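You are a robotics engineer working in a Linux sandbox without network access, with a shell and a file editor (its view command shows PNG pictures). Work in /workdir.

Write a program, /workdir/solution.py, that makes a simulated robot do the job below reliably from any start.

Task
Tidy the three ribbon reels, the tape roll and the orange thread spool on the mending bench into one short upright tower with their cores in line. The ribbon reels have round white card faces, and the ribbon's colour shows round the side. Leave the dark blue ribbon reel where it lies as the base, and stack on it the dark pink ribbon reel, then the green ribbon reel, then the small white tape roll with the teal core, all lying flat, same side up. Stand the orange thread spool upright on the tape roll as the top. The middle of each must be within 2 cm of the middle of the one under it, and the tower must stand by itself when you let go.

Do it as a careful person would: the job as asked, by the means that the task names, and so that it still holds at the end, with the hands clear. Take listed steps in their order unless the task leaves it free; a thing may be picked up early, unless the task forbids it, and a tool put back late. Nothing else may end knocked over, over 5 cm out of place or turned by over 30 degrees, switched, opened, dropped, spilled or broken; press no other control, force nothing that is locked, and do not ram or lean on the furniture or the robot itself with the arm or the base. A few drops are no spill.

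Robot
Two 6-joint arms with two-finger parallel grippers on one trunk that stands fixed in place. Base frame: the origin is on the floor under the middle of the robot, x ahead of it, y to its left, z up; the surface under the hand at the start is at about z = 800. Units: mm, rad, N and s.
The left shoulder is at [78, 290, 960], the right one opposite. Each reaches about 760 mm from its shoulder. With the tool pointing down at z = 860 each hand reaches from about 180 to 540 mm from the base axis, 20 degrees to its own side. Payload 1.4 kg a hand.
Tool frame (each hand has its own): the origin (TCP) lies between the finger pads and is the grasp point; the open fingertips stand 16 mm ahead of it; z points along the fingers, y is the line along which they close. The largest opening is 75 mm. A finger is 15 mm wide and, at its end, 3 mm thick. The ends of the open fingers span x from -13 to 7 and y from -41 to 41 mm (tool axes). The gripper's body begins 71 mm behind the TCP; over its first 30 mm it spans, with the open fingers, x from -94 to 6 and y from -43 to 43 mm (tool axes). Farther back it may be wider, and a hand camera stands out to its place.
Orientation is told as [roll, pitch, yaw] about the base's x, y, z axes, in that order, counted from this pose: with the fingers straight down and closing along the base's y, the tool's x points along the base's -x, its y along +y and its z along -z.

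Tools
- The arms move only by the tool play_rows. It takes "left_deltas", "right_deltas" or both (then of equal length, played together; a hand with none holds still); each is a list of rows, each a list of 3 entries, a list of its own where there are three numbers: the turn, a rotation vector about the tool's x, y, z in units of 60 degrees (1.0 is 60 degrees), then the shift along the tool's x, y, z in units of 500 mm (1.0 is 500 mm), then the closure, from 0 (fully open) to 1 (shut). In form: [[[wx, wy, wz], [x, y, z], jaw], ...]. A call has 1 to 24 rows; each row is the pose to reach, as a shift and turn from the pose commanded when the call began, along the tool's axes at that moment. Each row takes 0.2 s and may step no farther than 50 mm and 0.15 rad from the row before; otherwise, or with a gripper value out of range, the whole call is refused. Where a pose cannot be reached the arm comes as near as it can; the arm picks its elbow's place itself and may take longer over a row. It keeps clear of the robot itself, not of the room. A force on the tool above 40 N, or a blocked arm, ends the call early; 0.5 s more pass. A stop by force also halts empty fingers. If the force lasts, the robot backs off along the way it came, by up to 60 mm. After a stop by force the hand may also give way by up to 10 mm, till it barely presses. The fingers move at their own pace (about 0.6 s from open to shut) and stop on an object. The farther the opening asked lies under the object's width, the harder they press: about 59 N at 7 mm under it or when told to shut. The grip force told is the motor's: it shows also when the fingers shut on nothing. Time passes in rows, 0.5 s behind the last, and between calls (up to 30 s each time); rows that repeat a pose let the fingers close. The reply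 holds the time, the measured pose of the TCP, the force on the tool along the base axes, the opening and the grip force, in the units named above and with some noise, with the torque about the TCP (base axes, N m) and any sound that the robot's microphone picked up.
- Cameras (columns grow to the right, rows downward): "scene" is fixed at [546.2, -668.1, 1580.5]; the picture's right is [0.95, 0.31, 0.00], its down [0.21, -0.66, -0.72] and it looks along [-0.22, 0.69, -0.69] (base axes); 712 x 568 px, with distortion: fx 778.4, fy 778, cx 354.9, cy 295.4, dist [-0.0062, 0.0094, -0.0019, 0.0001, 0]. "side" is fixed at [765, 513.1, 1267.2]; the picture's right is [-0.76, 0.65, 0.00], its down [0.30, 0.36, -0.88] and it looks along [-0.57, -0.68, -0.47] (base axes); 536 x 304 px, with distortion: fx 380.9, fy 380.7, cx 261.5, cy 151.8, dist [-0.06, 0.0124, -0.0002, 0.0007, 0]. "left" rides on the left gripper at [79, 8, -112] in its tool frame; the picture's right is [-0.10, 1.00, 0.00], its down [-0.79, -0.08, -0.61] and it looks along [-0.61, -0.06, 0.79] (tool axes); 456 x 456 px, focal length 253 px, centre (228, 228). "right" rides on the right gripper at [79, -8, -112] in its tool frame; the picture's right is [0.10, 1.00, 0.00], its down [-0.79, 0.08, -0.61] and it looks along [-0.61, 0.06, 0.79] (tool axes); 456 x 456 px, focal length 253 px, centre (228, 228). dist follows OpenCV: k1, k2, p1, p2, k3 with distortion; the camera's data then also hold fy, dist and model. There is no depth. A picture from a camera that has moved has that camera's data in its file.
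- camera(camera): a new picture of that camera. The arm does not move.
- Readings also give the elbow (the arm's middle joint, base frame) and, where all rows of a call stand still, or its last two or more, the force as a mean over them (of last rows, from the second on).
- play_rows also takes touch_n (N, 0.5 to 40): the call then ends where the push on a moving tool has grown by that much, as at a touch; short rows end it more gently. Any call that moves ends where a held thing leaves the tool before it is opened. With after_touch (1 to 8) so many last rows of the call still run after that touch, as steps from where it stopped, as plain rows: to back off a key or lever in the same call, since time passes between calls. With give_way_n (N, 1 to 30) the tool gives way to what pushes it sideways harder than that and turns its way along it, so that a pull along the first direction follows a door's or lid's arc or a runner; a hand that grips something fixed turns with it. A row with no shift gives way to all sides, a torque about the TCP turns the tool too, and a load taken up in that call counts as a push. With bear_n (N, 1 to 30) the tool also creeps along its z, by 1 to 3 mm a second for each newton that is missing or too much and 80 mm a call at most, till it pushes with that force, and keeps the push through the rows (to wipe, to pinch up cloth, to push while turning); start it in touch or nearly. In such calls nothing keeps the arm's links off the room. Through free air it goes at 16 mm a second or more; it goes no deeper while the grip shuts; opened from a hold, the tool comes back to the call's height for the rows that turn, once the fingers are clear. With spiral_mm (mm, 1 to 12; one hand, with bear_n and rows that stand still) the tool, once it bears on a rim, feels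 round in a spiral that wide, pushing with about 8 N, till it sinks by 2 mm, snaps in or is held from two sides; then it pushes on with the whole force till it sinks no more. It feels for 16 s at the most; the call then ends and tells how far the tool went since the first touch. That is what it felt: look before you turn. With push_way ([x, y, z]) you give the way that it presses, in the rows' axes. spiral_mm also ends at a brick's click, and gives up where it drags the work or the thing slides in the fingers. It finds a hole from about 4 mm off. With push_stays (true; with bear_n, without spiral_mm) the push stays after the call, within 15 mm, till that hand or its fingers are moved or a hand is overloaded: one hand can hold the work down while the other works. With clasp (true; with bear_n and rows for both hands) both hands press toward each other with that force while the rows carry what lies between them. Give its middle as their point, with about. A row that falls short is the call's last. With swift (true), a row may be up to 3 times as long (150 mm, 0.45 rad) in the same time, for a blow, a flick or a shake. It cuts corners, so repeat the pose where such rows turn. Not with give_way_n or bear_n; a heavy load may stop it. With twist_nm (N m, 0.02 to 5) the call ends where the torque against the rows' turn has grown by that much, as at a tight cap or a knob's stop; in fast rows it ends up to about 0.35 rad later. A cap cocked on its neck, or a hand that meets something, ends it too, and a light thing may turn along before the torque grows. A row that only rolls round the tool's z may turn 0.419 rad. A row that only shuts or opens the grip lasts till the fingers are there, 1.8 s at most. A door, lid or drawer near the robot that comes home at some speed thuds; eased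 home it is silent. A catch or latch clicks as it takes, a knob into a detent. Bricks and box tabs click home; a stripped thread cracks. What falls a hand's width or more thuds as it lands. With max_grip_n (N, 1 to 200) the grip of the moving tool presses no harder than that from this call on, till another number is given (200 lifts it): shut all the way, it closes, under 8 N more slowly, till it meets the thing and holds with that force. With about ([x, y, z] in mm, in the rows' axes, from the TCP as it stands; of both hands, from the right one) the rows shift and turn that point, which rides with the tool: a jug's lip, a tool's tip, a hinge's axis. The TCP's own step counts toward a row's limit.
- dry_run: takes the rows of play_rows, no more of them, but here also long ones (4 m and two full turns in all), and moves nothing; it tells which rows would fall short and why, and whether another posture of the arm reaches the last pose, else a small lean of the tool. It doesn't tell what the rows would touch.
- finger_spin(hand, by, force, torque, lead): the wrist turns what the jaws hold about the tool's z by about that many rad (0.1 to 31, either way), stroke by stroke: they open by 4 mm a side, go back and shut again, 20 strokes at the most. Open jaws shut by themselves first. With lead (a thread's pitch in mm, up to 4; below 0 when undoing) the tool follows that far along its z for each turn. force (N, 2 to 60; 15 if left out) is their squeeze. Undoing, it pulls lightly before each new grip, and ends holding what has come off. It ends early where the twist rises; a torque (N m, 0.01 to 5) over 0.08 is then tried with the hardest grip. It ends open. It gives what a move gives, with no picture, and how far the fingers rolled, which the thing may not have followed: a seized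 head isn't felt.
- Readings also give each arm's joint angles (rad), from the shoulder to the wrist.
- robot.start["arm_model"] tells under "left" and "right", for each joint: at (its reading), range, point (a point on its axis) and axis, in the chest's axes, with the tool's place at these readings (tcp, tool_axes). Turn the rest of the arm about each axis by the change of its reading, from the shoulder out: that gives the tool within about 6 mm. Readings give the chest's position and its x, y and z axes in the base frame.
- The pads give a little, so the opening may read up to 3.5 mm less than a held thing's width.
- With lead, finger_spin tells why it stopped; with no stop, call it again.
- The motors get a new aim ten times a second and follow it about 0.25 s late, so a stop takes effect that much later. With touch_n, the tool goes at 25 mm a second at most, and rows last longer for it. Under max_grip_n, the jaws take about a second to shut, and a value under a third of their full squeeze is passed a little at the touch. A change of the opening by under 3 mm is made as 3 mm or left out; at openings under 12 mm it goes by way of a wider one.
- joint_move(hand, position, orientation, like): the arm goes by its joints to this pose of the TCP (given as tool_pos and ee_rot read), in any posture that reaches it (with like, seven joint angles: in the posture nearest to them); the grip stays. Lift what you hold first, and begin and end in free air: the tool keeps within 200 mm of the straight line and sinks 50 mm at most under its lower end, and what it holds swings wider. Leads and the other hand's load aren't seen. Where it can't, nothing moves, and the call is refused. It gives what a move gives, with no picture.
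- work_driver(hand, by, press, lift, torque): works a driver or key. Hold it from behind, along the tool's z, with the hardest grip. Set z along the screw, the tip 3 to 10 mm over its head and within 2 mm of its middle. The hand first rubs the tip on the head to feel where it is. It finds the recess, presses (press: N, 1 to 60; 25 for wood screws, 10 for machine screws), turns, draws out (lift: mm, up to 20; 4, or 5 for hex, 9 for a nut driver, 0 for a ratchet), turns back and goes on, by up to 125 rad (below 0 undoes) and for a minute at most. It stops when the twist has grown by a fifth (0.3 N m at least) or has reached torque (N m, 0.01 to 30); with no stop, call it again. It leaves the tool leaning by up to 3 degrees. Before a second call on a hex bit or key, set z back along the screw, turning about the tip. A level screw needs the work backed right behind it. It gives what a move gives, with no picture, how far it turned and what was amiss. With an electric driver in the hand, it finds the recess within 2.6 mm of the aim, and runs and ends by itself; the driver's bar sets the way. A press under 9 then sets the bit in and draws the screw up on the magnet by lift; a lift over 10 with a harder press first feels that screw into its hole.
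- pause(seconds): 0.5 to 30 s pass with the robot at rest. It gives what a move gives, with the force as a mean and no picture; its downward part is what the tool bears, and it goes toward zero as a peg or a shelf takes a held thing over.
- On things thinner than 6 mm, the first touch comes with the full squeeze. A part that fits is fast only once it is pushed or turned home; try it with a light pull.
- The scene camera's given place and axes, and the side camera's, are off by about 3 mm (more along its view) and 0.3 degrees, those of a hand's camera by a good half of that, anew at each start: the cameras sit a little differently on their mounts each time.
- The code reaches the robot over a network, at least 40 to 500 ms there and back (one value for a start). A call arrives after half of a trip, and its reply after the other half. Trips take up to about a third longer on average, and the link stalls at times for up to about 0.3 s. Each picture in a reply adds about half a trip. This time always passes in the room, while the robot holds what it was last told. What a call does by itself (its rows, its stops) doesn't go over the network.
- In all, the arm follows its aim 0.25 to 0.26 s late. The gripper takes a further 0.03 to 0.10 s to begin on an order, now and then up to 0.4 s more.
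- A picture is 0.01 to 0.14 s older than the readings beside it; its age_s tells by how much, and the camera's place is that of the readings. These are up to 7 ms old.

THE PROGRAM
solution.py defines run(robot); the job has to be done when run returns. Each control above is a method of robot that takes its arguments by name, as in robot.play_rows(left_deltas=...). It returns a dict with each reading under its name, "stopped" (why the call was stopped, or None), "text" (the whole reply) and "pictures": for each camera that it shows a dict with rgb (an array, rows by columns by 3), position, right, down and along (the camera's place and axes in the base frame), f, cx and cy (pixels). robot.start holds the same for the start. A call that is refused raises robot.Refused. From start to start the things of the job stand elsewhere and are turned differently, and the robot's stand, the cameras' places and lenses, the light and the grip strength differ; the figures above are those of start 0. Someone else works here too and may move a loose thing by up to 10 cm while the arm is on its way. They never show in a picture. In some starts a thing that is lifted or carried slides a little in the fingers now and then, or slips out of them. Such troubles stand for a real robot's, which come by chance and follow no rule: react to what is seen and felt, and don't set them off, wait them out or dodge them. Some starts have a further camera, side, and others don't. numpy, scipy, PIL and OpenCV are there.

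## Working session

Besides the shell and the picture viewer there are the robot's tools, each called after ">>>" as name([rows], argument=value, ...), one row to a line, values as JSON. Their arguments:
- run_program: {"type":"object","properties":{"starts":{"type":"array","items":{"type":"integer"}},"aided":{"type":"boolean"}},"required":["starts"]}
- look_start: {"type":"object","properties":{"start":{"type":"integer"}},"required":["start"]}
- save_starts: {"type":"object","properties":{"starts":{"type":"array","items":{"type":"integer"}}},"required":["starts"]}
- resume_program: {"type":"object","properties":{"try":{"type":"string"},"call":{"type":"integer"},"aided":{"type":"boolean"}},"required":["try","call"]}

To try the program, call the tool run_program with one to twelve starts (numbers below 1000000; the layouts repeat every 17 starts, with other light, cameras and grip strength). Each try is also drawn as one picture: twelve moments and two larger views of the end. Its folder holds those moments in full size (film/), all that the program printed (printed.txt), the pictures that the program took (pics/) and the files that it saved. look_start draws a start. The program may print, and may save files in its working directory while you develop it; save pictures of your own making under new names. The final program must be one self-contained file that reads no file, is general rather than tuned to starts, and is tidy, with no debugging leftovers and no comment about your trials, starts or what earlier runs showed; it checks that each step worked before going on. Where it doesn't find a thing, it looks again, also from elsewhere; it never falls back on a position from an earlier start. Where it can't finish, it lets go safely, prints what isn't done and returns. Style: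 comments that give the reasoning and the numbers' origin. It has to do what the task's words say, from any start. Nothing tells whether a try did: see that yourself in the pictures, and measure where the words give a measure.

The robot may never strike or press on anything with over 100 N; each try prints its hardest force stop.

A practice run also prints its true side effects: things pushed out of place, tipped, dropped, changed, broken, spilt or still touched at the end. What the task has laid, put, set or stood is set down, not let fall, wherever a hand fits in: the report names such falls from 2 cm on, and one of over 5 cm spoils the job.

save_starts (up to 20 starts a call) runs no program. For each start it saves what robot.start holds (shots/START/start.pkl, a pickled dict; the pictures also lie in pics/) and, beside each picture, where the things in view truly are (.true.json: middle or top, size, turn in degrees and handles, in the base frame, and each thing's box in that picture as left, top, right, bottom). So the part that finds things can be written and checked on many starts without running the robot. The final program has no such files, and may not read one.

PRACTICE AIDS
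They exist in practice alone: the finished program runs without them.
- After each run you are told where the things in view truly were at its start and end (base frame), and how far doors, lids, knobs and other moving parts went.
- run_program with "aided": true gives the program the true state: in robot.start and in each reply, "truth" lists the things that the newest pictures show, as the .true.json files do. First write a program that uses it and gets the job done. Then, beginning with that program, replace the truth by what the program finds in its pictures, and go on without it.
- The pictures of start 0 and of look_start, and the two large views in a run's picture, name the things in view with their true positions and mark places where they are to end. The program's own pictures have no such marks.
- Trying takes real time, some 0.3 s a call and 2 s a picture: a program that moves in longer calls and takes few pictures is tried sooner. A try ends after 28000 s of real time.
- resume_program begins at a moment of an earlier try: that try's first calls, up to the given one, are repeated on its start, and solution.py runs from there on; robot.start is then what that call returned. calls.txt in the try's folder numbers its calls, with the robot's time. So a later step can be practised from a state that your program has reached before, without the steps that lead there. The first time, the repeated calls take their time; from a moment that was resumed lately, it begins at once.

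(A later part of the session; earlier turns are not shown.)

View /workdir/viz/a.png

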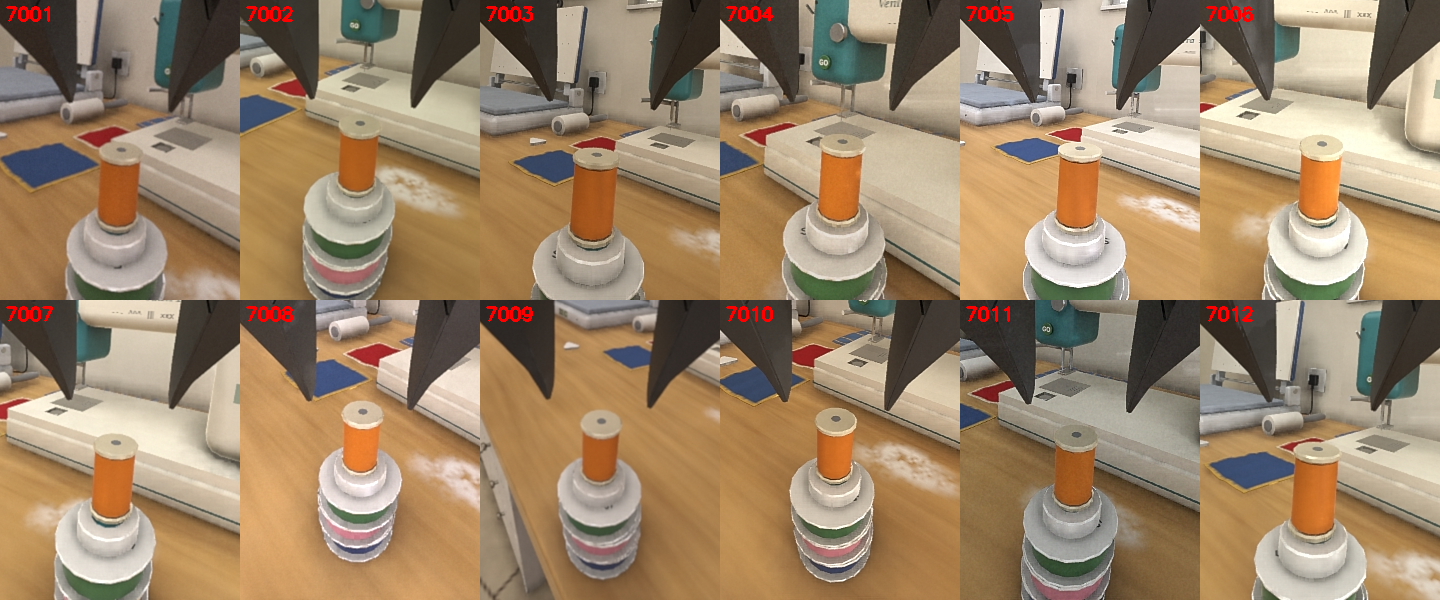

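View /workdir/viz/b.png

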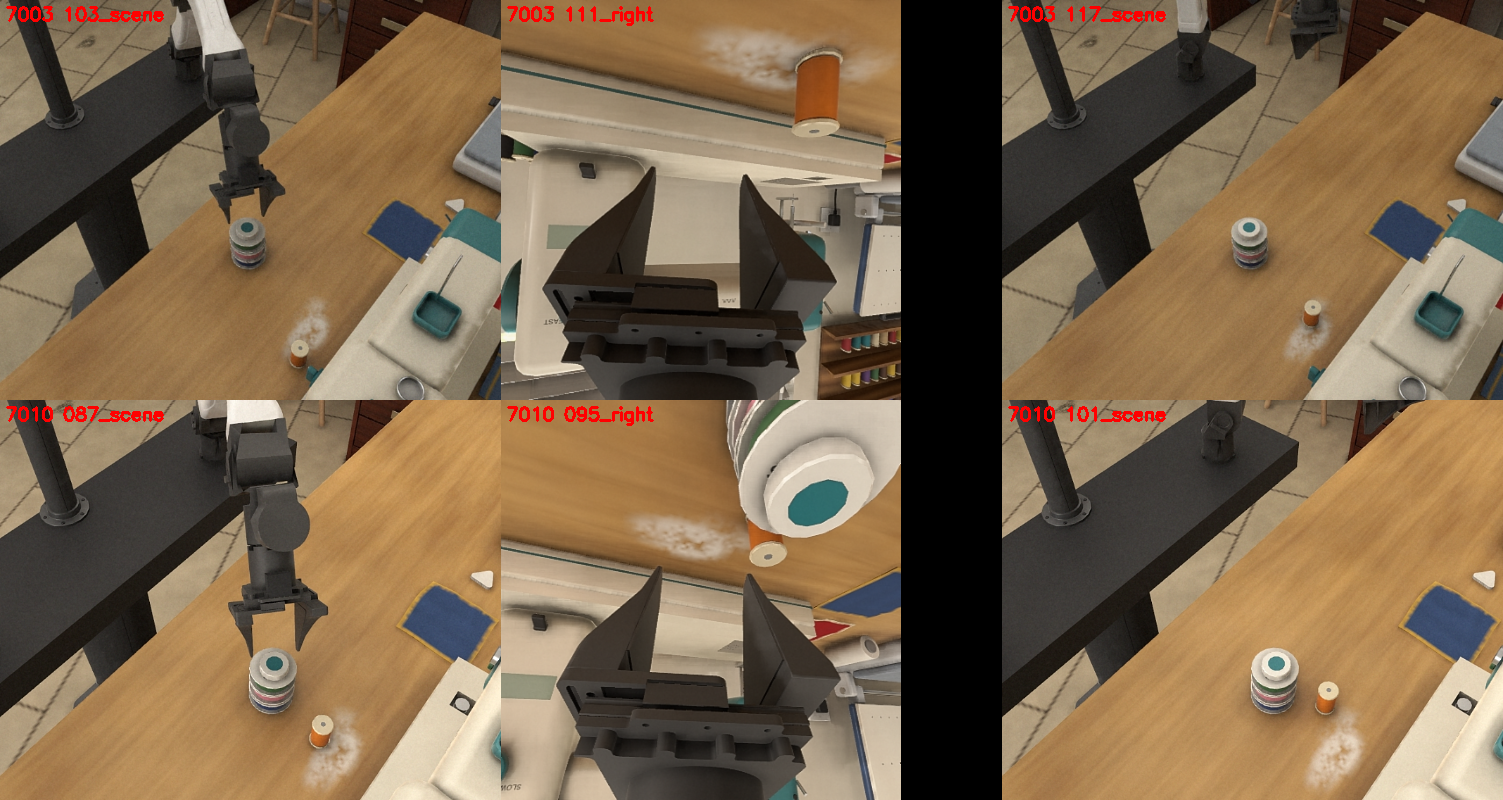

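>>> run_program(starts=[7013,7014,7015,7016,7017,81234,250007,333333,480021,612345,777001,905318])

```text
start 7013: the program ran to its end; ended at 191 s after 124 calls; force stops 0; side effects: none; picture: runs/015_start7013/film.png
truly, at the start (base frame, mm): ribbon reel middle [356.0, -114.0, 812.0], turned -119.0 degrees; ribbon reel middle [517.0, 123.0, 812.0], turned 173.0 degrees; ribbon reel middle [385.0, 182.0, 812.0], turned -44.0 degrees; surgical tape roll middle [606.0, 140.0, 806.0], turned -177.0 degrees; thread spool middle [540.0, 41.0, 825.0], turned -137.0 degrees; sewing start button middle [695.0, 190.0, 970.0], slid to -0.0 (shut 0.0, open 3.0); sewing speed dial middle [672.0, -95.0, 1010.0], turned to 60.0 degrees (shut 0.0, open 120.0); empty bobbin middle [600.0, -210.0, 806.0], turned 90.0 degrees; cloth patch middle [606.0, 353.0, 801.0], its own corners [[670.0, 284.0, 801.0], [673.0, 412.0, 802.0], [546.0, 420.0, 803.0], [543.0, 292.0, 802.0]], 100% lying open; sewing machine power switch middle [670.0, -95.0, 882.0], turned to -0.0 degrees (shut 0.0, open 36.0); leather tag middle [580.0, -290.0, 802.0], turned 87.0 degrees; wound bobbin middle [692.0, 190.0, 852.0], turned 90.0 degrees
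truly, at the end (base frame, mm): ribbon reel middle [516.0, 124.0, 836.0], turned -85.0 degrees; ribbon reel middle [517.0, 123.0, 812.0], turned 173.0 degrees; ribbon reel middle [515.0, 124.0, 860.0], turned -50.0 degrees; surgical tape roll middle [514.0, 124.0, 878.0], turned 148.0 degrees; thread spool middle [514.0, 126.0, 910.0], turned -163.0 degrees; cloth patch middle [606.0, 353.0, 801.0], its own corners [[670.0, 284.0, 801.0], [673.0, 412.0, 802.0], [546.0, 420.0, 803.0], [543.0, 292.0, 802.0]], 100% lying open; leather tag middle [580.0, -290.0, 802.0], turned 87.0 degrees; notions chest top left drawer middle [470.0, -479.0, 634.0], slid to 0.0 (shut 0.0, open 384.0); eyelet press plunger middle [680.0, -390.0, 984.0], slid to -0.0 (shut 0.0, open 29.0); empty bobbin middle [600.0, -210.0, 806.0], turned 90.0 degrees; tailor chalk middle [689.0, 479.0, 803.0], turned 110.0 degrees; leather tag middle [665.0, -290.0, 802.0], turned 96.0 degrees
truly, parts that move: sewing start button slides from 0 (shut) to 3 (open) mm: -0 at the start, -0 to -0 on the way, -0 at the end; sewing speed dial turns from 0 (shut) to 120 (open) degrees: 60 at the start, 60 to 60 on the way, 60 at the end; sewing machine power switch turns from 0 (shut) to 36 (open) degrees: -0 at the start, -0 to -0 on the way, -0 at the end; eyelet press plunger slides from 0 (shut) to 29 (open) mm: -0 at the start, -0 to -0 on the way, -0 at the end; presser foot slides from 0 (shut) to 26 (open) mm: 0.1 at the start, 0.1 to 0.1 on the way, 0.1 at the end; bobbin winder turns from 0 (shut) to 360 (open) degrees: 0 at the start, 0 to 0 on the way, 0 at the end; sewing machine handwheel turns from 0 (shut) to 360 (open) degrees: 0 at the start, 0 to 0 on the way, 0 at the end; bobbin winder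 lever turns from 0 (shut) to 36 (open) degrees: -0 at the start, -0 to -0 on the way, -0 at the end
The tower stands.

start 7014: the program ran to its end; ended at 223 s after 107 calls; force stops 0; side effects: none; picture: runs/015_start7014/film.png
truly, at the start (base frame, mm): ribbon reel middle [461.0, -220.0, 812.0], turned -72.0 degrees; ribbon reel middle [494.0, -21.0, 812.0], turned -45.0 degrees; ribbon reel middle [339.0, -37.0, 812.0], turned 83.0 degrees; surgical tape roll middle [429.0, 94.0, 806.0], turned -179.0 degrees; thread spool middle [588.0, -134.0, 825.0], turned -121.0 degrees; leather tag middle [630.0, -390.0, 802.0], turned 87.0 degrees
truly, at the end (base frame, mm): ribbon reel middle [497.0, -18.0, 836.0], turned -51.0 degrees; ribbon reel middle [494.0, -21.0, 812.0], turned -45.0 degrees; ribbon reel middle [495.0, -16.0, 860.0], turned 98.0 degrees; surgical tape roll middle [493.0, -15.0, 878.0], turned -177.0 degrees; thread spool middle [495.0, -13.0, 910.0], turned -106.0 degrees; tailor chalk middle [595.0, 379.0, 803.0], turned 110.0 degrees; leather tag middle [630.0, -390.0, 802.0], turned 87.0 degrees; empty bobbin middle [650.0, -310.0, 806.0], turned 90.0 degrees; notions chest top left drawer middle [520.0, -578.0, 634.0], slid to 0.0 (shut 0.0, open 384.0); eyelet press plunger middle [730.0, -490.0, 984.0], slid to -0.0 (shut 0.0, open 29.0); cloth patch middle [656.0, 253.0, 801.0], its own corners [[720.0, 184.0, 801.0], [723.0, 312.0, 802.0], [596.0, 320.0, 803.0], [593.0, 192.0, 802.0]], 100% lying open
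truly, parts that move: mending chest top right drawer slides from 0 (shut) to 384 (open) mm: 0 at the start, 0 to 0 on the way, 0 at the end; sewing machine power switch turns from 0 (shut) to 36 (open) degrees: -0 at the start, -0 to -0 on the way, -0 at the end; sewing speed dial turns from 0 (shut) to 120 (open) degrees: 60 at the start, 60 to 60 on the way, 60 at the end; sewing machine handwheel turns from 0 (shut) to 360 (open) degrees: 0 at the start, 0 to 0 on the way, 0 at the end; eyelet press plunger slides from 0 (shut) to 29 (open) mm: -0 at the start, -0 to -0 on the way, -0 at the end; sewing start button slides from 0 (shut) to 3 (open) mm: -0 at the start, -0 to -0 on the way, -0 at the end; presser foot slides from 0 (shut) to 26 (open) mm: 0.1 at the start, 0.1 to 0.1 on the way, 0.1 at the end; bobbin winder turns from 0 (shut) to 360 (open) degrees: 0 at the start, 0 to 0 on the way, 0 at the end
The tower stands.

start 7015: the program ran to its end; ended at 181 s after 106 calls; force stops 0; side effects: none; picture: runs/015_start7015/film.png
truly, at the start (base frame, mm): ribbon reel middle [535.0, -103.0, 812.0], turned -26.0 degrees; ribbon reel middle [542.0, -10.0, 812.0], turned 2.0 degrees; ribbon reel middle [559.0, 113.0, 812.0], turned -73.0 degrees; surgical tape roll middle [641.0, 120.0, 806.0], turned -150.0 degrees; thread spool middle [662.0, 19.0, 825.0], turned 148.0 degrees; leather tag middle [630.0, -340.0, 802.0], turned 87.0 degrees; cloth patch middle [656.0, 303.0, 801.0], its own corners [[720.0, 234.0, 801.0], [723.0, 362.0, 802.0], [596.0, 370.0, 803.0], [593.0, 242.0, 802.0]], 100% lying open
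truly, at the end (base frame, mm): ribbon reel middle [538.0, -12.0, 836.0], turned -41.0 degrees; ribbon reel middle [542.0, -10.0, 812.0], turned 2.0 degrees; ribbon reel middle [537.0, -11.0, 860.0], turned -83.0 degrees; surgical tape roll middle [539.0, -11.0, 878.0], turned -166.0 degrees; thread spool middle [540.0, -11.0, 910.0], turned 112.0 degrees; leather tag middle [630.0, -340.0, 802.0], turned 87.0 degrees; notions chest top left drawer middle [520.0, -529.0, 634.0], slid to 0.0 (shut 0.0, open 384.0); cloth patch middle [656.0, 303.0, 801.0], its own corners [[720.0, 234.0, 801.0], [723.0, 362.0, 802.0], [596.0, 370.0, 803.0], [593.0, 242.0, 802.0]], 100% lying open; empty bobbin middle [650.0, -260.0, 806.0], turned 90.0 degrees; eyelet press plunger middle [730.0, -440.0, 984.0], slid to -0.0 (shut 0.0, open 29.0)
truly, parts that move: mending chest top right drawer slides from 0 (shut) to 384 (open) mm: 0 at the start, 0 to 0 on the way, 0 at the end; sewing machine power switch turns from 0 (shut) to 36 (open) degrees: -0 at the start, -0 to -0 on the way, -0 at the end; sewing speed dial turns from 0 (shut) to 120 (open) degrees: 60 at the start, 60 to 60 on the way, 60 at the end; sewing machine handwheel turns from 0 (shut) to 360 (open) degrees: 0 at the start, 0 to 0 on the way, 0 at the end; eyelet press plunger slides from 0 (shut) to 29 (open) mm: -0 at the start, -0 to -0 on the way, -0 at the end; bobbin winder lever turns from 0 (shut) to 36 (open) degrees: -0 at the start, -0 to -0 on the way, -0 at the end; sewing start button slides from 0 (shut) to 3 (open) mm: -0 at the start, -0 to -0 on the way, -0 at the end; presser foot slides from 0 (shut) to 26 (open) mm: 0.1 at the start, 0.1 to 0.1 on the way, 0.1 at the end
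Setback: the spool is not where it was
The tower stands.

start 7016: the program ran to its end; ended at 191 s after 111 calls; force stops 0; side effects: none; picture: runs/015_start7016/film.png
truly, at the start (base frame, mm): ribbon reel middle [473.0, -102.0, 812.0], turned -61.0 degrees; ribbon reel middle [644.0, 38.0, 812.0], turned 88.0 degrees; ribbon reel middle [457.0, 182.0, 812.0], turned 24.0 degrees; surgical tape roll middle [706.0, 221.0, 806.0], turned -131.0 degrees; thread spool middle [625.0, -36.0, 825.0], turned -155.0 degrees
truly, at the end (base frame, mm): ribbon reel middle [646.0, 38.0, 836.0], turned -42.0 degrees; ribbon reel middle [645.0, 38.0, 812.0], turned 87.0 degrees; ribbon reel middle [643.0, 38.0, 860.0], turned 16.0 degrees; surgical tape roll middle [646.0, 37.0, 878.0], turned -158.0 degrees; thread spool middle [648.0, 37.0, 910.0], turned -169.0 degrees; notions chest top left drawer middle [570.0, -478.0, 634.0], slid to 0.0 (shut 0.0, open 384.0)
truly, parts that move: notions chest top left drawer slides from 0 (shut) to 384 (open) mm: 0 at the start, 0 to 0 on the way, 0 at the end; sewing machine power switch turns from 0 (shut) to 36 (open) degrees: -0 at the start, -0 to -0 on the way, -0 at the end; sewing speed dial turns from 0 (shut) to 120 (open) degrees: 60 at the start, 60 to 60 on the way, 60 at the end; sewing machine handwheel turns from 0 (shut) to 360 (open) degrees: 0 at the start, 0 to 0 on the way, 0 at the end; sewing start button slides from 0 (shut) to 3 (open) mm: -0 at the start, -0 to -0 on the way, -0 at the end; bobbin winder lever turns from 0 (shut) to 36 (open) degrees: -0 at the start, -0 to -0 on the way, -0 at the end; presser foot slides from 0 (shut) to 26 (open) mm: 0.1 at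 the start, 0.1 to 0.1 on the way, 0.1 at the end; bobbin winder turns from 0 (shut) to 360 (open) degrees: 0 at the start, 0 to 0 on the way, 0 at the end
Setback: the spool is not where it was
The tower stands.

start 7017: the program ran to its end; ended at 197 s after 120 calls; force stops 0; side effects: none; picture: runs/015_start7017/film.png
truly, at the start (base frame, mm): ribbon reel middle [537.0, -41.0, 812.0], turned -145.0 degrees; ribbon reel middle [641.0, 12.0, 812.0], turned -74.0 degrees; ribbon reel middle [438.0, 113.0, 812.0], turned 175.0 degrees; surgical tape roll middle [629.0, 94.0, 806.0], turned 173.0 degrees; thread spool middle [668.0, -109.0, 825.0], turned 162.0 degrees
truly, at the end (base frame, mm): ribbon reel middle [640.0, 11.0, 836.0], turned -145.0 degrees; ribbon reel middle [641.0, 12.0, 812.0], turned -73.0 degrees; ribbon reel middle [641.0, 9.0, 860.0], turned 147.0 degrees; surgical tape roll middle [640.0, 11.0, 878.0], turned 176.0 degrees; thread spool middle [644.0, 10.0, 910.0], turned -161.0 degrees; leather tag middle [630.0, -340.0, 802.0], turned 87.0 degrees; cloth patch middle [656.0, 303.0, 801.0], its own corners [[720.0, 234.0, 801.0], [723.0, 362.0, 802.0], [596.0, 370.0, 803.0], [593.0, 242.0, 802.0]], 100% lying open; notions chest top left drawer middle [520.0, -529.0, 634.0], slid to 0.0 (shut 0.0, open 384.0); empty bobbin middle [650.0, -260.0, 806.0], turned 90.0 degrees; eyelet press plunger middle [730.0, -440.0, 984.0], slid to -0.0 (shut 0.0, open 29.0)
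truly, parts that move: notions chest top left drawer slides from 0 (shut) to 384 (open) mm: 0 at the start, 0 to 0 on the way, 0 at the end; eyelet press plunger slides from 0 (shut) to 29 (open) mm: -0 at the start, -0 to -0 on the way, -0 at the end; sewing machine power switch turns from 0 (shut) to 36 (open) degrees: -0 at the start, -0 to -0 on the way, -0 at the end; sewing speed dial turns from 0 (shut) to 120 (open) degrees: 60 at the start, 60 to 60 on the way, 60 at the end; sewing start button slides from 0 (shut) to 3 (open) mm: -0 at the start, -0 to -0 on the way, -0 at the end; sewing machine handwheel turns from 0 (shut) to 360 (open) degrees: 0 at the start, 0 to 0 on the way, 0 at the end; presser foot slides from 0 (shut) to 26 (open) mm: 0.1 at the start, 0.1 to 0.1 on the way, 0.1 at the end; bobbin winder turns from 0 (shut) to 360 (open) degrees: 0 at the start, 0 to 0 on the way, 0 at the end
The tower stands.

start 81234: the program ran to its end; ended at 167 s after 100 calls; force stops 0; side effects: none; picture: runs/015_start81234/film.png
truly, at the start (base frame, mm): ribbon reel middle [406.0, -177.0, 812.0], turned -136.0 degrees; ribbon reel middle [461.0, -7.0, 812.0], turned -76.0 degrees; ribbon reel middle [332.0, 173.0, 812.0], turned 154.0 degrees; surgical tape roll middle [613.0, 139.0, 806.0], turned 81.0 degrees; thread spool middle [606.0, -17.0, 825.0], turned 55.0 degrees; leather tag middle [580.0, -390.0, 802.0], turned 87.0 degrees; cloth patch middle [606.0, 253.0, 801.0], its own corners [[670.0, 184.0, 801.0], [673.0, 312.0, 802.0], [546.0, 320.0, 803.0], [543.0, 192.0, 802.0]], 100% lying open; empty bobbin middle [600.0, -310.0, 806.0], turned 90.0 degrees; eyelet press plunger middle [680.0, -490.0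, 984.0], slid to -0.0 (shut 0.0, open 29.0); wound bobbin middle [692.0, 90.0, 852.0], turned 90.0 degrees; notions chest top left drawer middle [470.0, -579.0, 634.0], slid to 0.0 (shut 0.0, open 384.0); leather tag middle [665.0, -390.0, 802.0], turned 96.0 degrees
truly, at the end (base frame, mm): ribbon reel middle [459.0, -9.0, 836.0], turned -114.0 degrees; ribbon reel middle [462.0, -7.0, 812.0], turned -76.0 degrees; ribbon reel middle [453.0, -6.0, 860.0], turned 142.0 degrees; surgical tape roll middle [453.0, -8.0, 878.0], turned 39.0 degrees; thread spool middle [455.0, -6.0, 910.0], turned 73.0 degrees; tailor chalk middle [577.0, 423.0, 803.0], turned 110.0 degrees; leather tag middle [580.0, -390.0, 802.0], turned 87.0 degrees; empty bobbin middle [600.0, -310.0, 806.0], turned 90.0 degrees; eyelet press plunger middle [680.0, -490.0, 984.0], slid to -0.0 (shut 0.0, open 29.0); cloth patch middle [606.0, 253.0, 801.0], its own corners [[670.0, 184.0, 801.0], [673.0, 312.0, 802.0], [546.0, 320.0, 803.0], [543.0, 192.0, 802.0]], 100% lying open; notions chest top left drawer middle [470.0, -579.0, 634.0], slid to 0.0 (shut 0.0, open 384.0); leather tag middle [665.0, -390.0, 802.0], turned 96.0 degrees; empty bobbin middle [650.0, -310.0, 806.0], turned 90.0 degrees; clothes press dial middle [592.0, 730.0, 826.0], turned to 0.0 degrees (shut 0.0, open 120.0)
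truly, parts that move: eyelet press plunger slides from 0 (shut) to 29 (open) mm: -0 at the start, -0 to -0 on the way, -0 at the end; notions chest top left drawer slides from 0 (shut) to 384 (open) mm: 0 at the start, 0 to 0 on the way, 0 at the end; clothes press dial turns from 0 (shut) to 120 (open) degrees: 0 at the start, 0 to 0 on the way, 0 at the end; sewing machine power switch turns from 0 (shut) to 36 (open) degrees: -0 at the start, -0 to -0 on the way, -0 at the end; sewing speed dial turns from 0 (shut) to 120 (open) degrees: 60 at the start, 60 to 60 on the way, 60 at the end; sewing machine handwheel turns from 0 (shut) to 360 (open) degrees: 0 at the start, 0 to 0 on the way, 0 at the end; bobbin winder turns from 0 (shut) to 360 (open) degrees: 0 at the start, 0 to 0 on the way, 0 at the end; bobbin winder lever turns from 0 (shut) to 36 (open) degrees: -0 at the start, -0 to -0 on the way, -0 at the end
The tower stands.

start 250007: the program ran to its end; ended at 161 s after 100 calls; force stops 0; side effects: none; picture: runs/015_start250007/film.png
truly, at the start (base frame, mm): ribbon reel middle [347.0, -151.0, 812.0], turned 95.0 degrees; ribbon reel middle [342.0, 37.0, 812.0], turned -33.0 degrees; ribbon reel middle [445.0, 153.0, 812.0], turned 98.0 degrees; surgical tape roll middle [417.0, 240.0, 806.0], turned 60.0 degrees; thread spool middle [506.0, -87.0, 825.0], turned 7.0 degrees; sewing start button middle [745.0, 190.0, 970.0], slid to -0.0 (shut 0.0, open 3.0)
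truly, at the end (base frame, mm): ribbon reel middle [339.0, 39.0, 836.0], turned 109.0 degrees; ribbon reel middle [342.0, 37.0, 812.0], turned -33.0 degrees; ribbon reel middle [337.0, 42.0, 860.0], turned 75.0 degrees; surgical tape roll middle [337.0, 43.0, 878.0], turned 26.0 degrees; thread spool middle [339.0, 45.0, 910.0], turned 32.0 degrees; leather tag middle [630.0, -290.0, 802.0], turned 87.0 degrees; notions chest top left drawer middle [520.0, -479.0, 634.0], slid to 0.0 (shut 0.0, open 384.0); eyelet press plunger middle [730.0, -390.0, 984.0], slid to -0.0 (shut 0.0, open 29.0)
truly, parts that move: sewing start button slides from 0 (shut) to 3 (open) mm: -0 at the start, -0 to -0 on the way, -0 at the end; notions chest top left drawer slides from 0 (shut) to 384 (open) mm: 0 at the start, 0 to 0 on the way, 0 at the end; eyelet press plunger slides from 0 (shut) to 29 (open) mm: -0 at the start, -0 to -0 on the way, -0 at the end; sewing machine power switch turns from 0 (shut) to 36 (open) degrees: -0 at the start, -0 to -0 on the way, -0 at the end; sewing speed dial turns from 0 (shut) to 120 (open) degrees: 60 at the start, 60 to 60 on the way, 60 at the end; presser foot slides from 0 (shut) to 26 (open) mm: 0.1 at the start, 0.1 to 0.1 on the way, 0.1 at the end; bobbin winder lever turns from 0 (shut) to 36 (open) degrees: -0 at the start, -0 to -0 on the way, -0 at the end; bobbin winder turns from 0 (shut) to 360 (open) degrees: 0 at the start, 0 to 0 on the way, 0 at the end
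The tower stands.

start 333333: the program ran to its end; ended at 186 s after 119 calls; force stops 0; side effects: none; picture: runs/015_start333333/film.png
truly, at the start (base frame, mm): ribbon reel middle [407.0, -151.0, 812.0], turned 79.0 degrees; ribbon reel middle [559.0, 55.0, 812.0], turned 52.0 degrees; ribbon reel middle [357.0, 61.0, 812.0], turned -147.0 degrees; surgical tape roll middle [492.0, 217.0, 806.0], turned -141.0 degrees; thread spool middle [586.0, -30.0, 825.0], turned -158.0 degrees; leather tag middle [630.0, -340.0, 802.0], turned 87.0 degrees; cloth patch middle [656.0, 303.0, 801.0], its own corners [[720.0, 234.0, 801.0], [723.0, 362.0, 802.0], [596.0, 370.0, 803.0], [593.0, 242.0, 802.0]], 100% lying open; sewing start button middle [745.0, 140.0, 970.0], slid to -0.0 (shut 0.0, open 3.0)
truly, at the end (base frame, mm): ribbon reel middle [559.0, 55.0, 836.0], turned 117.0 degrees; ribbon reel middle [559.0, 56.0, 812.0], turned 53.0 degrees; ribbon reel middle [558.0, 55.0, 860.0], turned -131.0 degrees; surgical tape roll middle [558.0, 55.0, 878.0], turned -156.0 degrees; thread spool middle [559.0, 55.0, 910.0], turned -155.0 degrees; tailor chalk middle [627.0, 457.0, 803.0], turned 110.0 degrees; leather tag middle [630.0, -340.0, 802.0], turned 87.0 degrees; notions chest top left drawer middle [520.0, -528.0, 634.0], slid to 0.0 (shut 0.0, open 384.0); cloth patch middle [656.0, 303.0, 801.0], its own corners [[720.0, 234.0, 801.0], [723.0, 362.0, 802.0], [596.0, 370.0, 803.0], [593.0, 242.0, 802.0]], 100% lying open; empty bobbin middle [650.0, -260.0, 806.0], turned 90.0 degrees; eyelet press plunger middle [730.0, -440.0, 984.0], slid to -0.0 (shut 0.0, open 29.0)
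truly, parts that move: sewing start button slides from 0 (shut) to 3 (open) mm: -0 at the start, -0 to -0 on the way, -0 at the end; notions chest top left drawer slides from 0 (shut) to 384 (open) mm: 0 at the start, 0 to 0 on the way, 0 at the end; eyelet press plunger slides from 0 (shut) to 29 (open) mm: -0 at the start, -0 to -0 on the way, -0 at the end; sewing machine power switch turns from 0 (shut) to 36 (open) degrees: -0 at the start, -0 to -0 on the way, -0 at the end; sewing speed dial turns from 0 (shut) to 120 (open) degrees: 60 at the start, 60 to 60 on the way, 60 at the end; sewing machine handwheel turns from 0 (shut) to 360 (open) degrees: 0 at the start, 0 to 0 on the way, 0 at the end; presser foot slides from 0 (shut) to 26 (open) mm: 0.1 at the start, 0.1 to 0.1 on the way, 0.1 at the end; bobbin winder turns from 0 (shut) to 360 (open) degrees: 0 at the start, 0 to 0 on the way, 0 at the end
Setback: the spool is not where it was
The tower stands.

start 480021: the program ran to its end; ended at 207 s after 122 calls; force stops 0; side effects: none; picture: runs/015_start480021/film.png
truly, at the start (base frame, mm): ribbon reel middle [356.0, -114.0, 812.0], turned -119.0 degrees; ribbon reel middle [517.0, 123.0, 812.0], turned 173.0 degrees; ribbon reel middle [385.0, 182.0, 812.0], turned -44.0 degrees; surgical tape roll middle [606.0, 140.0, 806.0], turned -177.0 degrees; thread spool middle [540.0, 41.0, 825.0], turned -137.0 degrees; sewing start button middle [695.0, 190.0, 970.0], slid to -0.0 (shut 0.0, open 3.0); sewing speed dial middle [672.0, -95.0, 1010.0], turned to 60.0 degrees (shut 0.0, open 120.0); empty bobbin middle [600.0, -210.0, 806.0], turned 90.0 degrees; cloth patch middle [606.0, 353.0, 801.0], its own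 corners [[670.0, 284.0, 801.0], [673.0, 412.0, 802.0], [546.0, 420.0, 803.0], [543.0, 292.0, 802.0]], 100% lying open; sewing machine power switch middle [670.0, -95.0, 882.0], turned to -0.0 degrees (shut 0.0, open 36.0); leather tag middle [580.0, -290.0, 802.0], turned 87.0 degrees
truly, at the end (base frame, mm): ribbon reel middle [514.0, 124.0, 836.0], turned -86.0 degrees; ribbon reel middle [517.0, 123.0, 812.0], turned 173.0 degrees; ribbon reel middle [511.0, 125.0, 860.0], turned -46.0 degrees; surgical tape roll middle [511.0, 125.0, 878.0], turned 169.0 degrees; thread spool middle [514.0, 130.0, 910.0], turned -160.0 degrees; cloth patch middle [606.0, 353.0, 801.0], its own corners [[670.0, 284.0, 801.0], [673.0, 412.0, 802.0], [546.0, 420.0, 803.0], [543.0, 292.0, 802.0]], 100% lying open; leather tag middle [580.0, -290.0, 802.0], turned 87.0 degrees; notions chest top left drawer middle [470.0, -479.0, 634.0], slid to 0.0 (shut 0.0, open 384.0); eyelet press plunger middle [680.0, -390.0, 984.0], slid to -0.0 (shut 0.0, open 29.0); empty bobbin middle [600.0, -210.0, 806.0], turned 90.0 degrees; leather tag middle [665.0, -290.0, 802.0], turned 96.0 degrees
truly, parts that move: sewing start button slides from 0 (shut) to 3 (open) mm: -0 at the start, -0 to -0 on the way, -0 at the end; sewing speed dial turns from 0 (shut) to 120 (open) degrees: 60 at the start, 60 to 60 on the way, 60 at the end; sewing machine power switch turns from 0 (shut) to 36 (open) degrees: -0 at the start, -0 to -0 on the way, -0 at the end; notions chest top left drawer slides from 0 (shut) to 384 (open) mm: 0 at the start, 0 to 0 on the way, 0 at the end; eyelet press plunger slides from 0 (shut) to 29 (open) mm: -0 at the start, -0 to -0 on the way, -0 at the end; presser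 foot slides from 0 (shut) to 26 (open) mm: 0.1 at the start, 0.1 to 0.1 on the way, 0.1 at the end; bobbin winder turns from 0 (shut) to 360 (open) degrees: 0 at the start, 0 to 0 on the way, 0 at the end; sewing machine handwheel turns from 0 (shut) to 360 (open) degrees: 0 at the start, 0 to 0 on the way, 0 at the end
The tower stands.

start 612345: the program ran to its end; ended at 162 s after 105 calls; force stops 0; side effects: none; picture: runs/015_start612345/film.png
truly, at the start (base frame, mm): ribbon reel middle [347.0, -151.0, 812.0], turned 95.0 degrees; ribbon reel middle [342.0, 37.0, 812.0], turned -33.0 degrees; ribbon reel middle [445.0, 153.0, 812.0], turned 98.0 degrees; surgical tape roll middle [417.0, 240.0, 806.0], turned 60.0 degrees; thread spool middle [506.0, -87.0, 825.0], turned 7.0 degrees; leather tag middle [630.0, -290.0, 802.0], turned 87.0 degrees; notions chest top left drawer middle [520.0, -478.0, 634.0], slid to 0.0 (shut 0.0, open 384.0); tailor chalk middle [542.0, 479.0, 803.0], turned 110.0 degrees
truly, at the end (base frame, mm): ribbon reel middle [340.0, 40.0, 836.0], turned 109.0 degrees; ribbon reel middle [342.0, 37.0, 812.0], turned -33.0 degrees; ribbon reel middle [337.0, 42.0, 860.0], turned 75.0 degrees; surgical tape roll middle [337.0, 43.0, 878.0], turned 26.0 degrees; thread spool middle [338.0, 45.0, 910.0], turned 39.0 degrees; tailor chalk middle [542.0, 479.0, 803.0], turned 110.0 degrees; leather tag middle [630.0, -290.0, 802.0], turned 87.0 degrees; cloth patch middle [656.0, 353.0, 801.0], its own corners [[720.0, 284.0, 801.0], [722.0, 412.0, 802.0], [596.0, 420.0, 803.0], [593.0, 292.0, 802.0]], 100% lying open; notions chest top left drawer middle [520.0, -478.0, 634.0], slid to 0.0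 (shut 0.0, open 384.0); eyelet press plunger middle [730.0, -390.0, 984.0], slid to -0.0 (shut 0.0, open 29.0)
truly, parts that move: notions chest top left drawer slides from 0 (shut) to 384 (open) mm: 0 at the start, 0 to 0 on the way, 0 at the end; eyelet press plunger slides from 0 (shut) to 29 (open) mm: -0 at the start, -0 to -0 on the way, -0 at the end; sewing machine power switch turns from 0 (shut) to 36 (open) degrees: -0 at the start, -0 to -0 on the way, -0 at the end; sewing speed dial turns from 0 (shut) to 120 (open) degrees: 60 at the start, 60 to 60 on the way, 60 at the end; sewing start button slides from 0 (shut) to 3 (open) mm: -0 at the start, -0 to -0 on the way, -0 at the end; presser foot slides from 0 (shut) to 26 (open) mm: 0.1 at the start, 0.1 to 0.1 on the way, 0.1 at the end; sewing machine handwheel turns from 0 (shut) to 360 (open) degrees: 0 at the start, 0 to 0 on the way, 0 at the end; bobbin winder lever turns from 0 (shut) to 36 (open) degrees: -0 at the start, -0 to -0 on the way, -0 at the end
The tower stands.

start 777001: the program ran to its end; ended at 217 s after 121 calls; force stops 0; side effects: none; picture: runs/015_start777001/film.png
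truly, at the start (base frame, mm): ribbon reel middle [610.0, -123.0, 812.0], turned 64.0 degrees; ribbon reel middle [498.0, 5.0, 812.0], turned 34.0 degrees; ribbon reel middle [441.0, 153.0, 812.0], turned -41.0 degrees; surgical tape roll middle [631.0, 140.0, 806.0], turned -166.0 degrees; thread spool middle [701.0, -109.0, 825.0], turned -154.0 degrees
truly, at the end (base frame, mm): ribbon reel middle [497.0, 5.0, 836.0], turned 81.0 degrees; ribbon reel middle [498.0, 5.0, 812.0], turned 34.0 degrees; ribbon reel middle [497.0, 6.0, 860.0], turned -53.0 degrees; surgical tape roll middle [498.0, 5.0, 878.0], turned 180.0 degrees; thread spool middle [719.0, -33.0, 825.0], turned -148.0 degrees; leather tag middle [680.0, -390.0, 802.0], turned 87.0 degrees
truly, parts that move: mending chest top right drawer slides from 0 (shut) to 384 (open) mm: 0 at the start, 0 to 0 on the way, 0 at the end; sewing machine power switch turns from 0 (shut) to 36 (open) degrees: -0 at the start, -0 to -0 on the way, -0 at the end; sewing speed dial turns from 0 (shut) to 120 (open) degrees: 60 at the start, 60 to 60 on the way, 60 at the end; sewing machine handwheel turns from 0 (shut) to 360 (open) degrees: 0 at the start, 0 to 0 on the way, 0 at the end; sewing start button slides from 0 (shut) to 3 (open) mm: -0 at the start, -0 to -0 on the way, -0 at the end; presser foot slides from 0 (shut) to 26 (open) mm: 0.1 at the start, 0.1 to 0.1 on the way, 0.1 at the end; bobbin winder lever turns from 0 (shut) to 36 (open) degrees: -0 at the start, -0 to -0 on the way, -0 at the end; eyelet press plunger slides from 0 (shut) to 29 (open) mm: -0 at the start, -0 to -0 on the way, -0 at the end
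Setback: the spool is not where it was
Setback: no hand can bring the spool to its place
Setback: no hand can bring the spool to its place
Setback: no hand can bring the spool to its place
Setback: no hand can bring the spool to its place
Setback: no hand can bring the spool to its place
Setback: no hand can bring the spool to its place
Setback: no hand can bring the spool to its place
Setback: no hand can bring the spool to its place
Setback: no hand can bring the spool to its place
Setback: no hand can bring the spool to its place
Setback: no hand can bring the spool to its place
Setback: no hand can bring the spool to its place
Setback: no hand can bring the spool to its place
Setback: no hand can bring the spool to its place
Setback: no hand can bring the spool to its place
Setback: no hand can bring the spool to its place
Setback: no hand can bring the spool to its place
Setback: no hand can bring the spool to its place
Setback: no hand can bring the spool to its place
Setback: no hand can bring the spool to its place
Setback: no hand can bring the spool to its place
Setback: no hand can bring the spool to its place
Setback: no hand can bring the spool to its place
Not done: spool not in the tower.

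start 905318: the program ran to its end; ended at 180 s after 110 calls; force stops 0; side effects: none; picture: runs/015_start905318/film.png
truly, at the start (base frame, mm): ribbon reel middle [382.0, -164.0, 812.0], turned -126.0 degrees; ribbon reel middle [572.0, 57.0, 812.0], turned -132.0 degrees; ribbon reel middle [335.0, 121.0, 812.0], turned -74.0 degrees; surgical tape roll middle [486.0, 142.0, 806.0], turned -13.0 degrees; thread spool middle [526.0, -29.0, 825.0], turned 74.0 degrees; sewing start button middle [695.0, 190.0, 970.0], slid to -0.0 (shut 0.0, open 3.0); leather tag middle [580.0, -290.0, 802.0], turned 87.0 degrees; eyelet press plunger middle [680.0, -390.0, 984.0], slid to -0.0 (shut 0.0, open 29.0); wound bobbin middle [692.0, 190.0, 852.0], turned 90.0 degrees; notions chest top left drawer middle [470.0, -478.0, 634.0], slid to 0.0 (shut 0.0, open 384.0); cloth patch middle [606.0, 353.0, 801.0], its own corners [[670.0, 284.0, 801.0], [672.0, 412.0, 802.0], [546.0, 420.0, 803.0], [543.0, 292.0, 802.0]], 100% lying open; sewing speed dial middle [672.0, -95.0, 1010.0], turned to 60.0 degrees (shut 0.0, open 120.0); sewing machine power switch middle [671.0, -95.0, 882.0], turned to -0.0 degrees (shut 0.0, open 36.0); empty bobbin middle [600.0, -210.0, 806.0], turned 90.0 degrees
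truly, at the end (base frame, mm): ribbon reel middle [569.0, 59.0, 836.0], turned -77.0 degrees; ribbon reel middle [573.0, 57.0, 812.0], turned -131.0 degrees; ribbon reel middle [564.0, 58.0, 860.0], turned -46.0 degrees; surgical tape roll middle [566.0, 57.0, 878.0], turned -18.0 degrees; thread spool middle [569.0, 61.0, 910.0], turned 78.0 degrees; leather tag middle [580.0, -290.0, 802.0], turned 87.0 degrees; cloth patch middle [606.0, 353.0, 801.0], its own corners [[670.0, 284.0, 801.0], [672.0, 412.0, 802.0], [546.0, 420.0, 803.0], [543.0, 292.0, 802.0]], 100% lying open; notions chest top left drawer middle [470.0, -478.0, 634.0], slid to 0.0 (shut 0.0, open 384.0); eyelet press plunger middle [680.0, -390.0, 984.0], slid to -0.0 (shut 0.0, open 29.0); empty bobbin middle [600.0, -210.0, 806.0], turned 90.0 degrees; tailor chalk middle [662.0, 479.0, 803.0], turned 110.0 degrees; leather tag middle [665.0, -290.0, 802.0], turned 96.0 degrees
truly, parts that move: sewing start button slides from 0 (shut) to 3 (open) mm: -0 at the start, -0 to -0 on the way, -0 at the end; eyelet press plunger slides from 0 (shut) to 29 (open) mm: -0 at the start, -0 to -0 on the way, -0 at the end; notions chest top left drawer slides from 0 (shut) to 384 (open) mm: 0 at the start, 0 to 0 on the way, 0 at the end; sewing speed dial turns from 0 (shut) to 120 (open) degrees: 60 at the start, 60 to 60 on the way, 60 at the end; sewing machine power switch turns from 0 (shut) to 36 (open) degrees: -0 at the start, -0 to -0 on the way, -0 at the end; sewing machine handwheel turns from 0 (shut) to 360 (open) degrees: 0 at the start, 0 to 0 on the way, 0 at the end; presser foot slides from 0 (shut) to 26 (open) mm: 0.1 at the start, 0.1 to 0.1 on the way, 0.1 at the end; bobbin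 winder turns from 0 (shut) to 360 (open) degrees: 0 at the start, 0 to 0 on the way, 0 at the end
The tower stands.
```

```bash
cd /workdir && md5sum solution.py final_a.py && ls runs/015_start777001 runs/015_start777001/pics | head -80 && cat runs/015_start777001/printed.txt | head -50 && cat runs/015_start777001/calls.txt | tail -30
```

```text
21c9e2deab5e1e8af30fcadea154bb44  solution.py
21c9e2deab5e1e8af30fcadea154bb44  final_a.py
runs/015_start777001:
calls.txt
film
film.png
pics
printed.txt
solution.py

runs/015_start777001/pics:
000_left.json
000_left.png
000_right.json
000_right.png
000_scene.json
000_scene.png
000_side.json
000_side.png
003_scene.json
003_scene.png
010_right.json
010_right.png
011_scene.json
011_scene.png
013_right.json
013_right.png
016_right.json
016_right.png
018_right.json
018_right.png
020_right.json
020_right.png
023_right.json
023_right.png
026_right.json
026_right.png
027_scene.json
027_scene.png
029_right.json
029_right.png
032_right.json
032_right.png
034_right.json
034_right.png
036_right.json
036_right.png
039_right.json
039_right.png
042_right.json
042_right.png
043_scene.json
043_scene.png
051_left.json
051_left.png
052_scene.json
052_scene.png
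054_left.json
054_left.png
057_left.json
057_left.png
060_left.json
060_left.png
062_scene.json
062_scene.png
064_left.json
064_left.png
067_left.json
067_left.png
069_left.json
069_left.png
073_left.json
073_left.png
074_scene.json
074_scene.png
075_side.json
075_side.png
077_left.json
077_left.png
080_left.json
080_left.png
082_left.json
Setback: the spool is not where it was
Setback: no hand can bring the spool to its place
Setback: no hand can bring the spool to its place
Setback: no hand can bring the spool to its place
Setback: no hand can bring the spool to its place
Setback: no hand can bring the spool to its place
Setback: no hand can bring the spool to its place
Setback: no hand can bring the spool to its place
Setback: no hand can bring the spool to its place
Setback: no hand can bring the spool to its place
Setback: no hand can bring the spool to its place
Setback: no hand can bring the spool to its place
Setback: no hand can bring the spool to its place
Setback: no hand can bring the spool to its place
Setback: no hand can bring the spool to its place
Setback: no hand can bring the spool to its place
Setback: no hand can bring the spool to its place
Setback: no hand can bring the spool to its place
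Setback: no hand can bring the spool to its place
Setback: no hand can bring the spool to its place
Setback: no hand can bring the spool to its place
Setback: no hand can bring the spool to its place
Setback: no hand can bring the spool to its place
Setback: no hand can bring the spool to its place
Not done: spool not in the tower.
92 163.5 s play_rows
93 163.7 s camera
94 166.7 s play_rows
95 172.4 s play_rows
96 175.6 s play_rows
97 176.6 s joint_move
98 176.9 s camera
99 177.3 s camera
100 179.4 s camera
101 181.2 s camera
102 182.9 s camera
103 184.7 s camera
104 186.4 s camera
105 188.2 s camera
106 189.9 s camera
107 191.7 s camera
108 193.4 s camera
109 195.2 s camera
110 197.0 s camera
111 198.8 s camera
112 200.6 s camera
113 202.3 s camera
114 204.0 s camera
115 205.8 s camera
116 207.6 s camera
117 209.4 s camera
118 211.1 s camera
119 212.9 s camera
120 214.6 s camera
121 216.4 s camera
```

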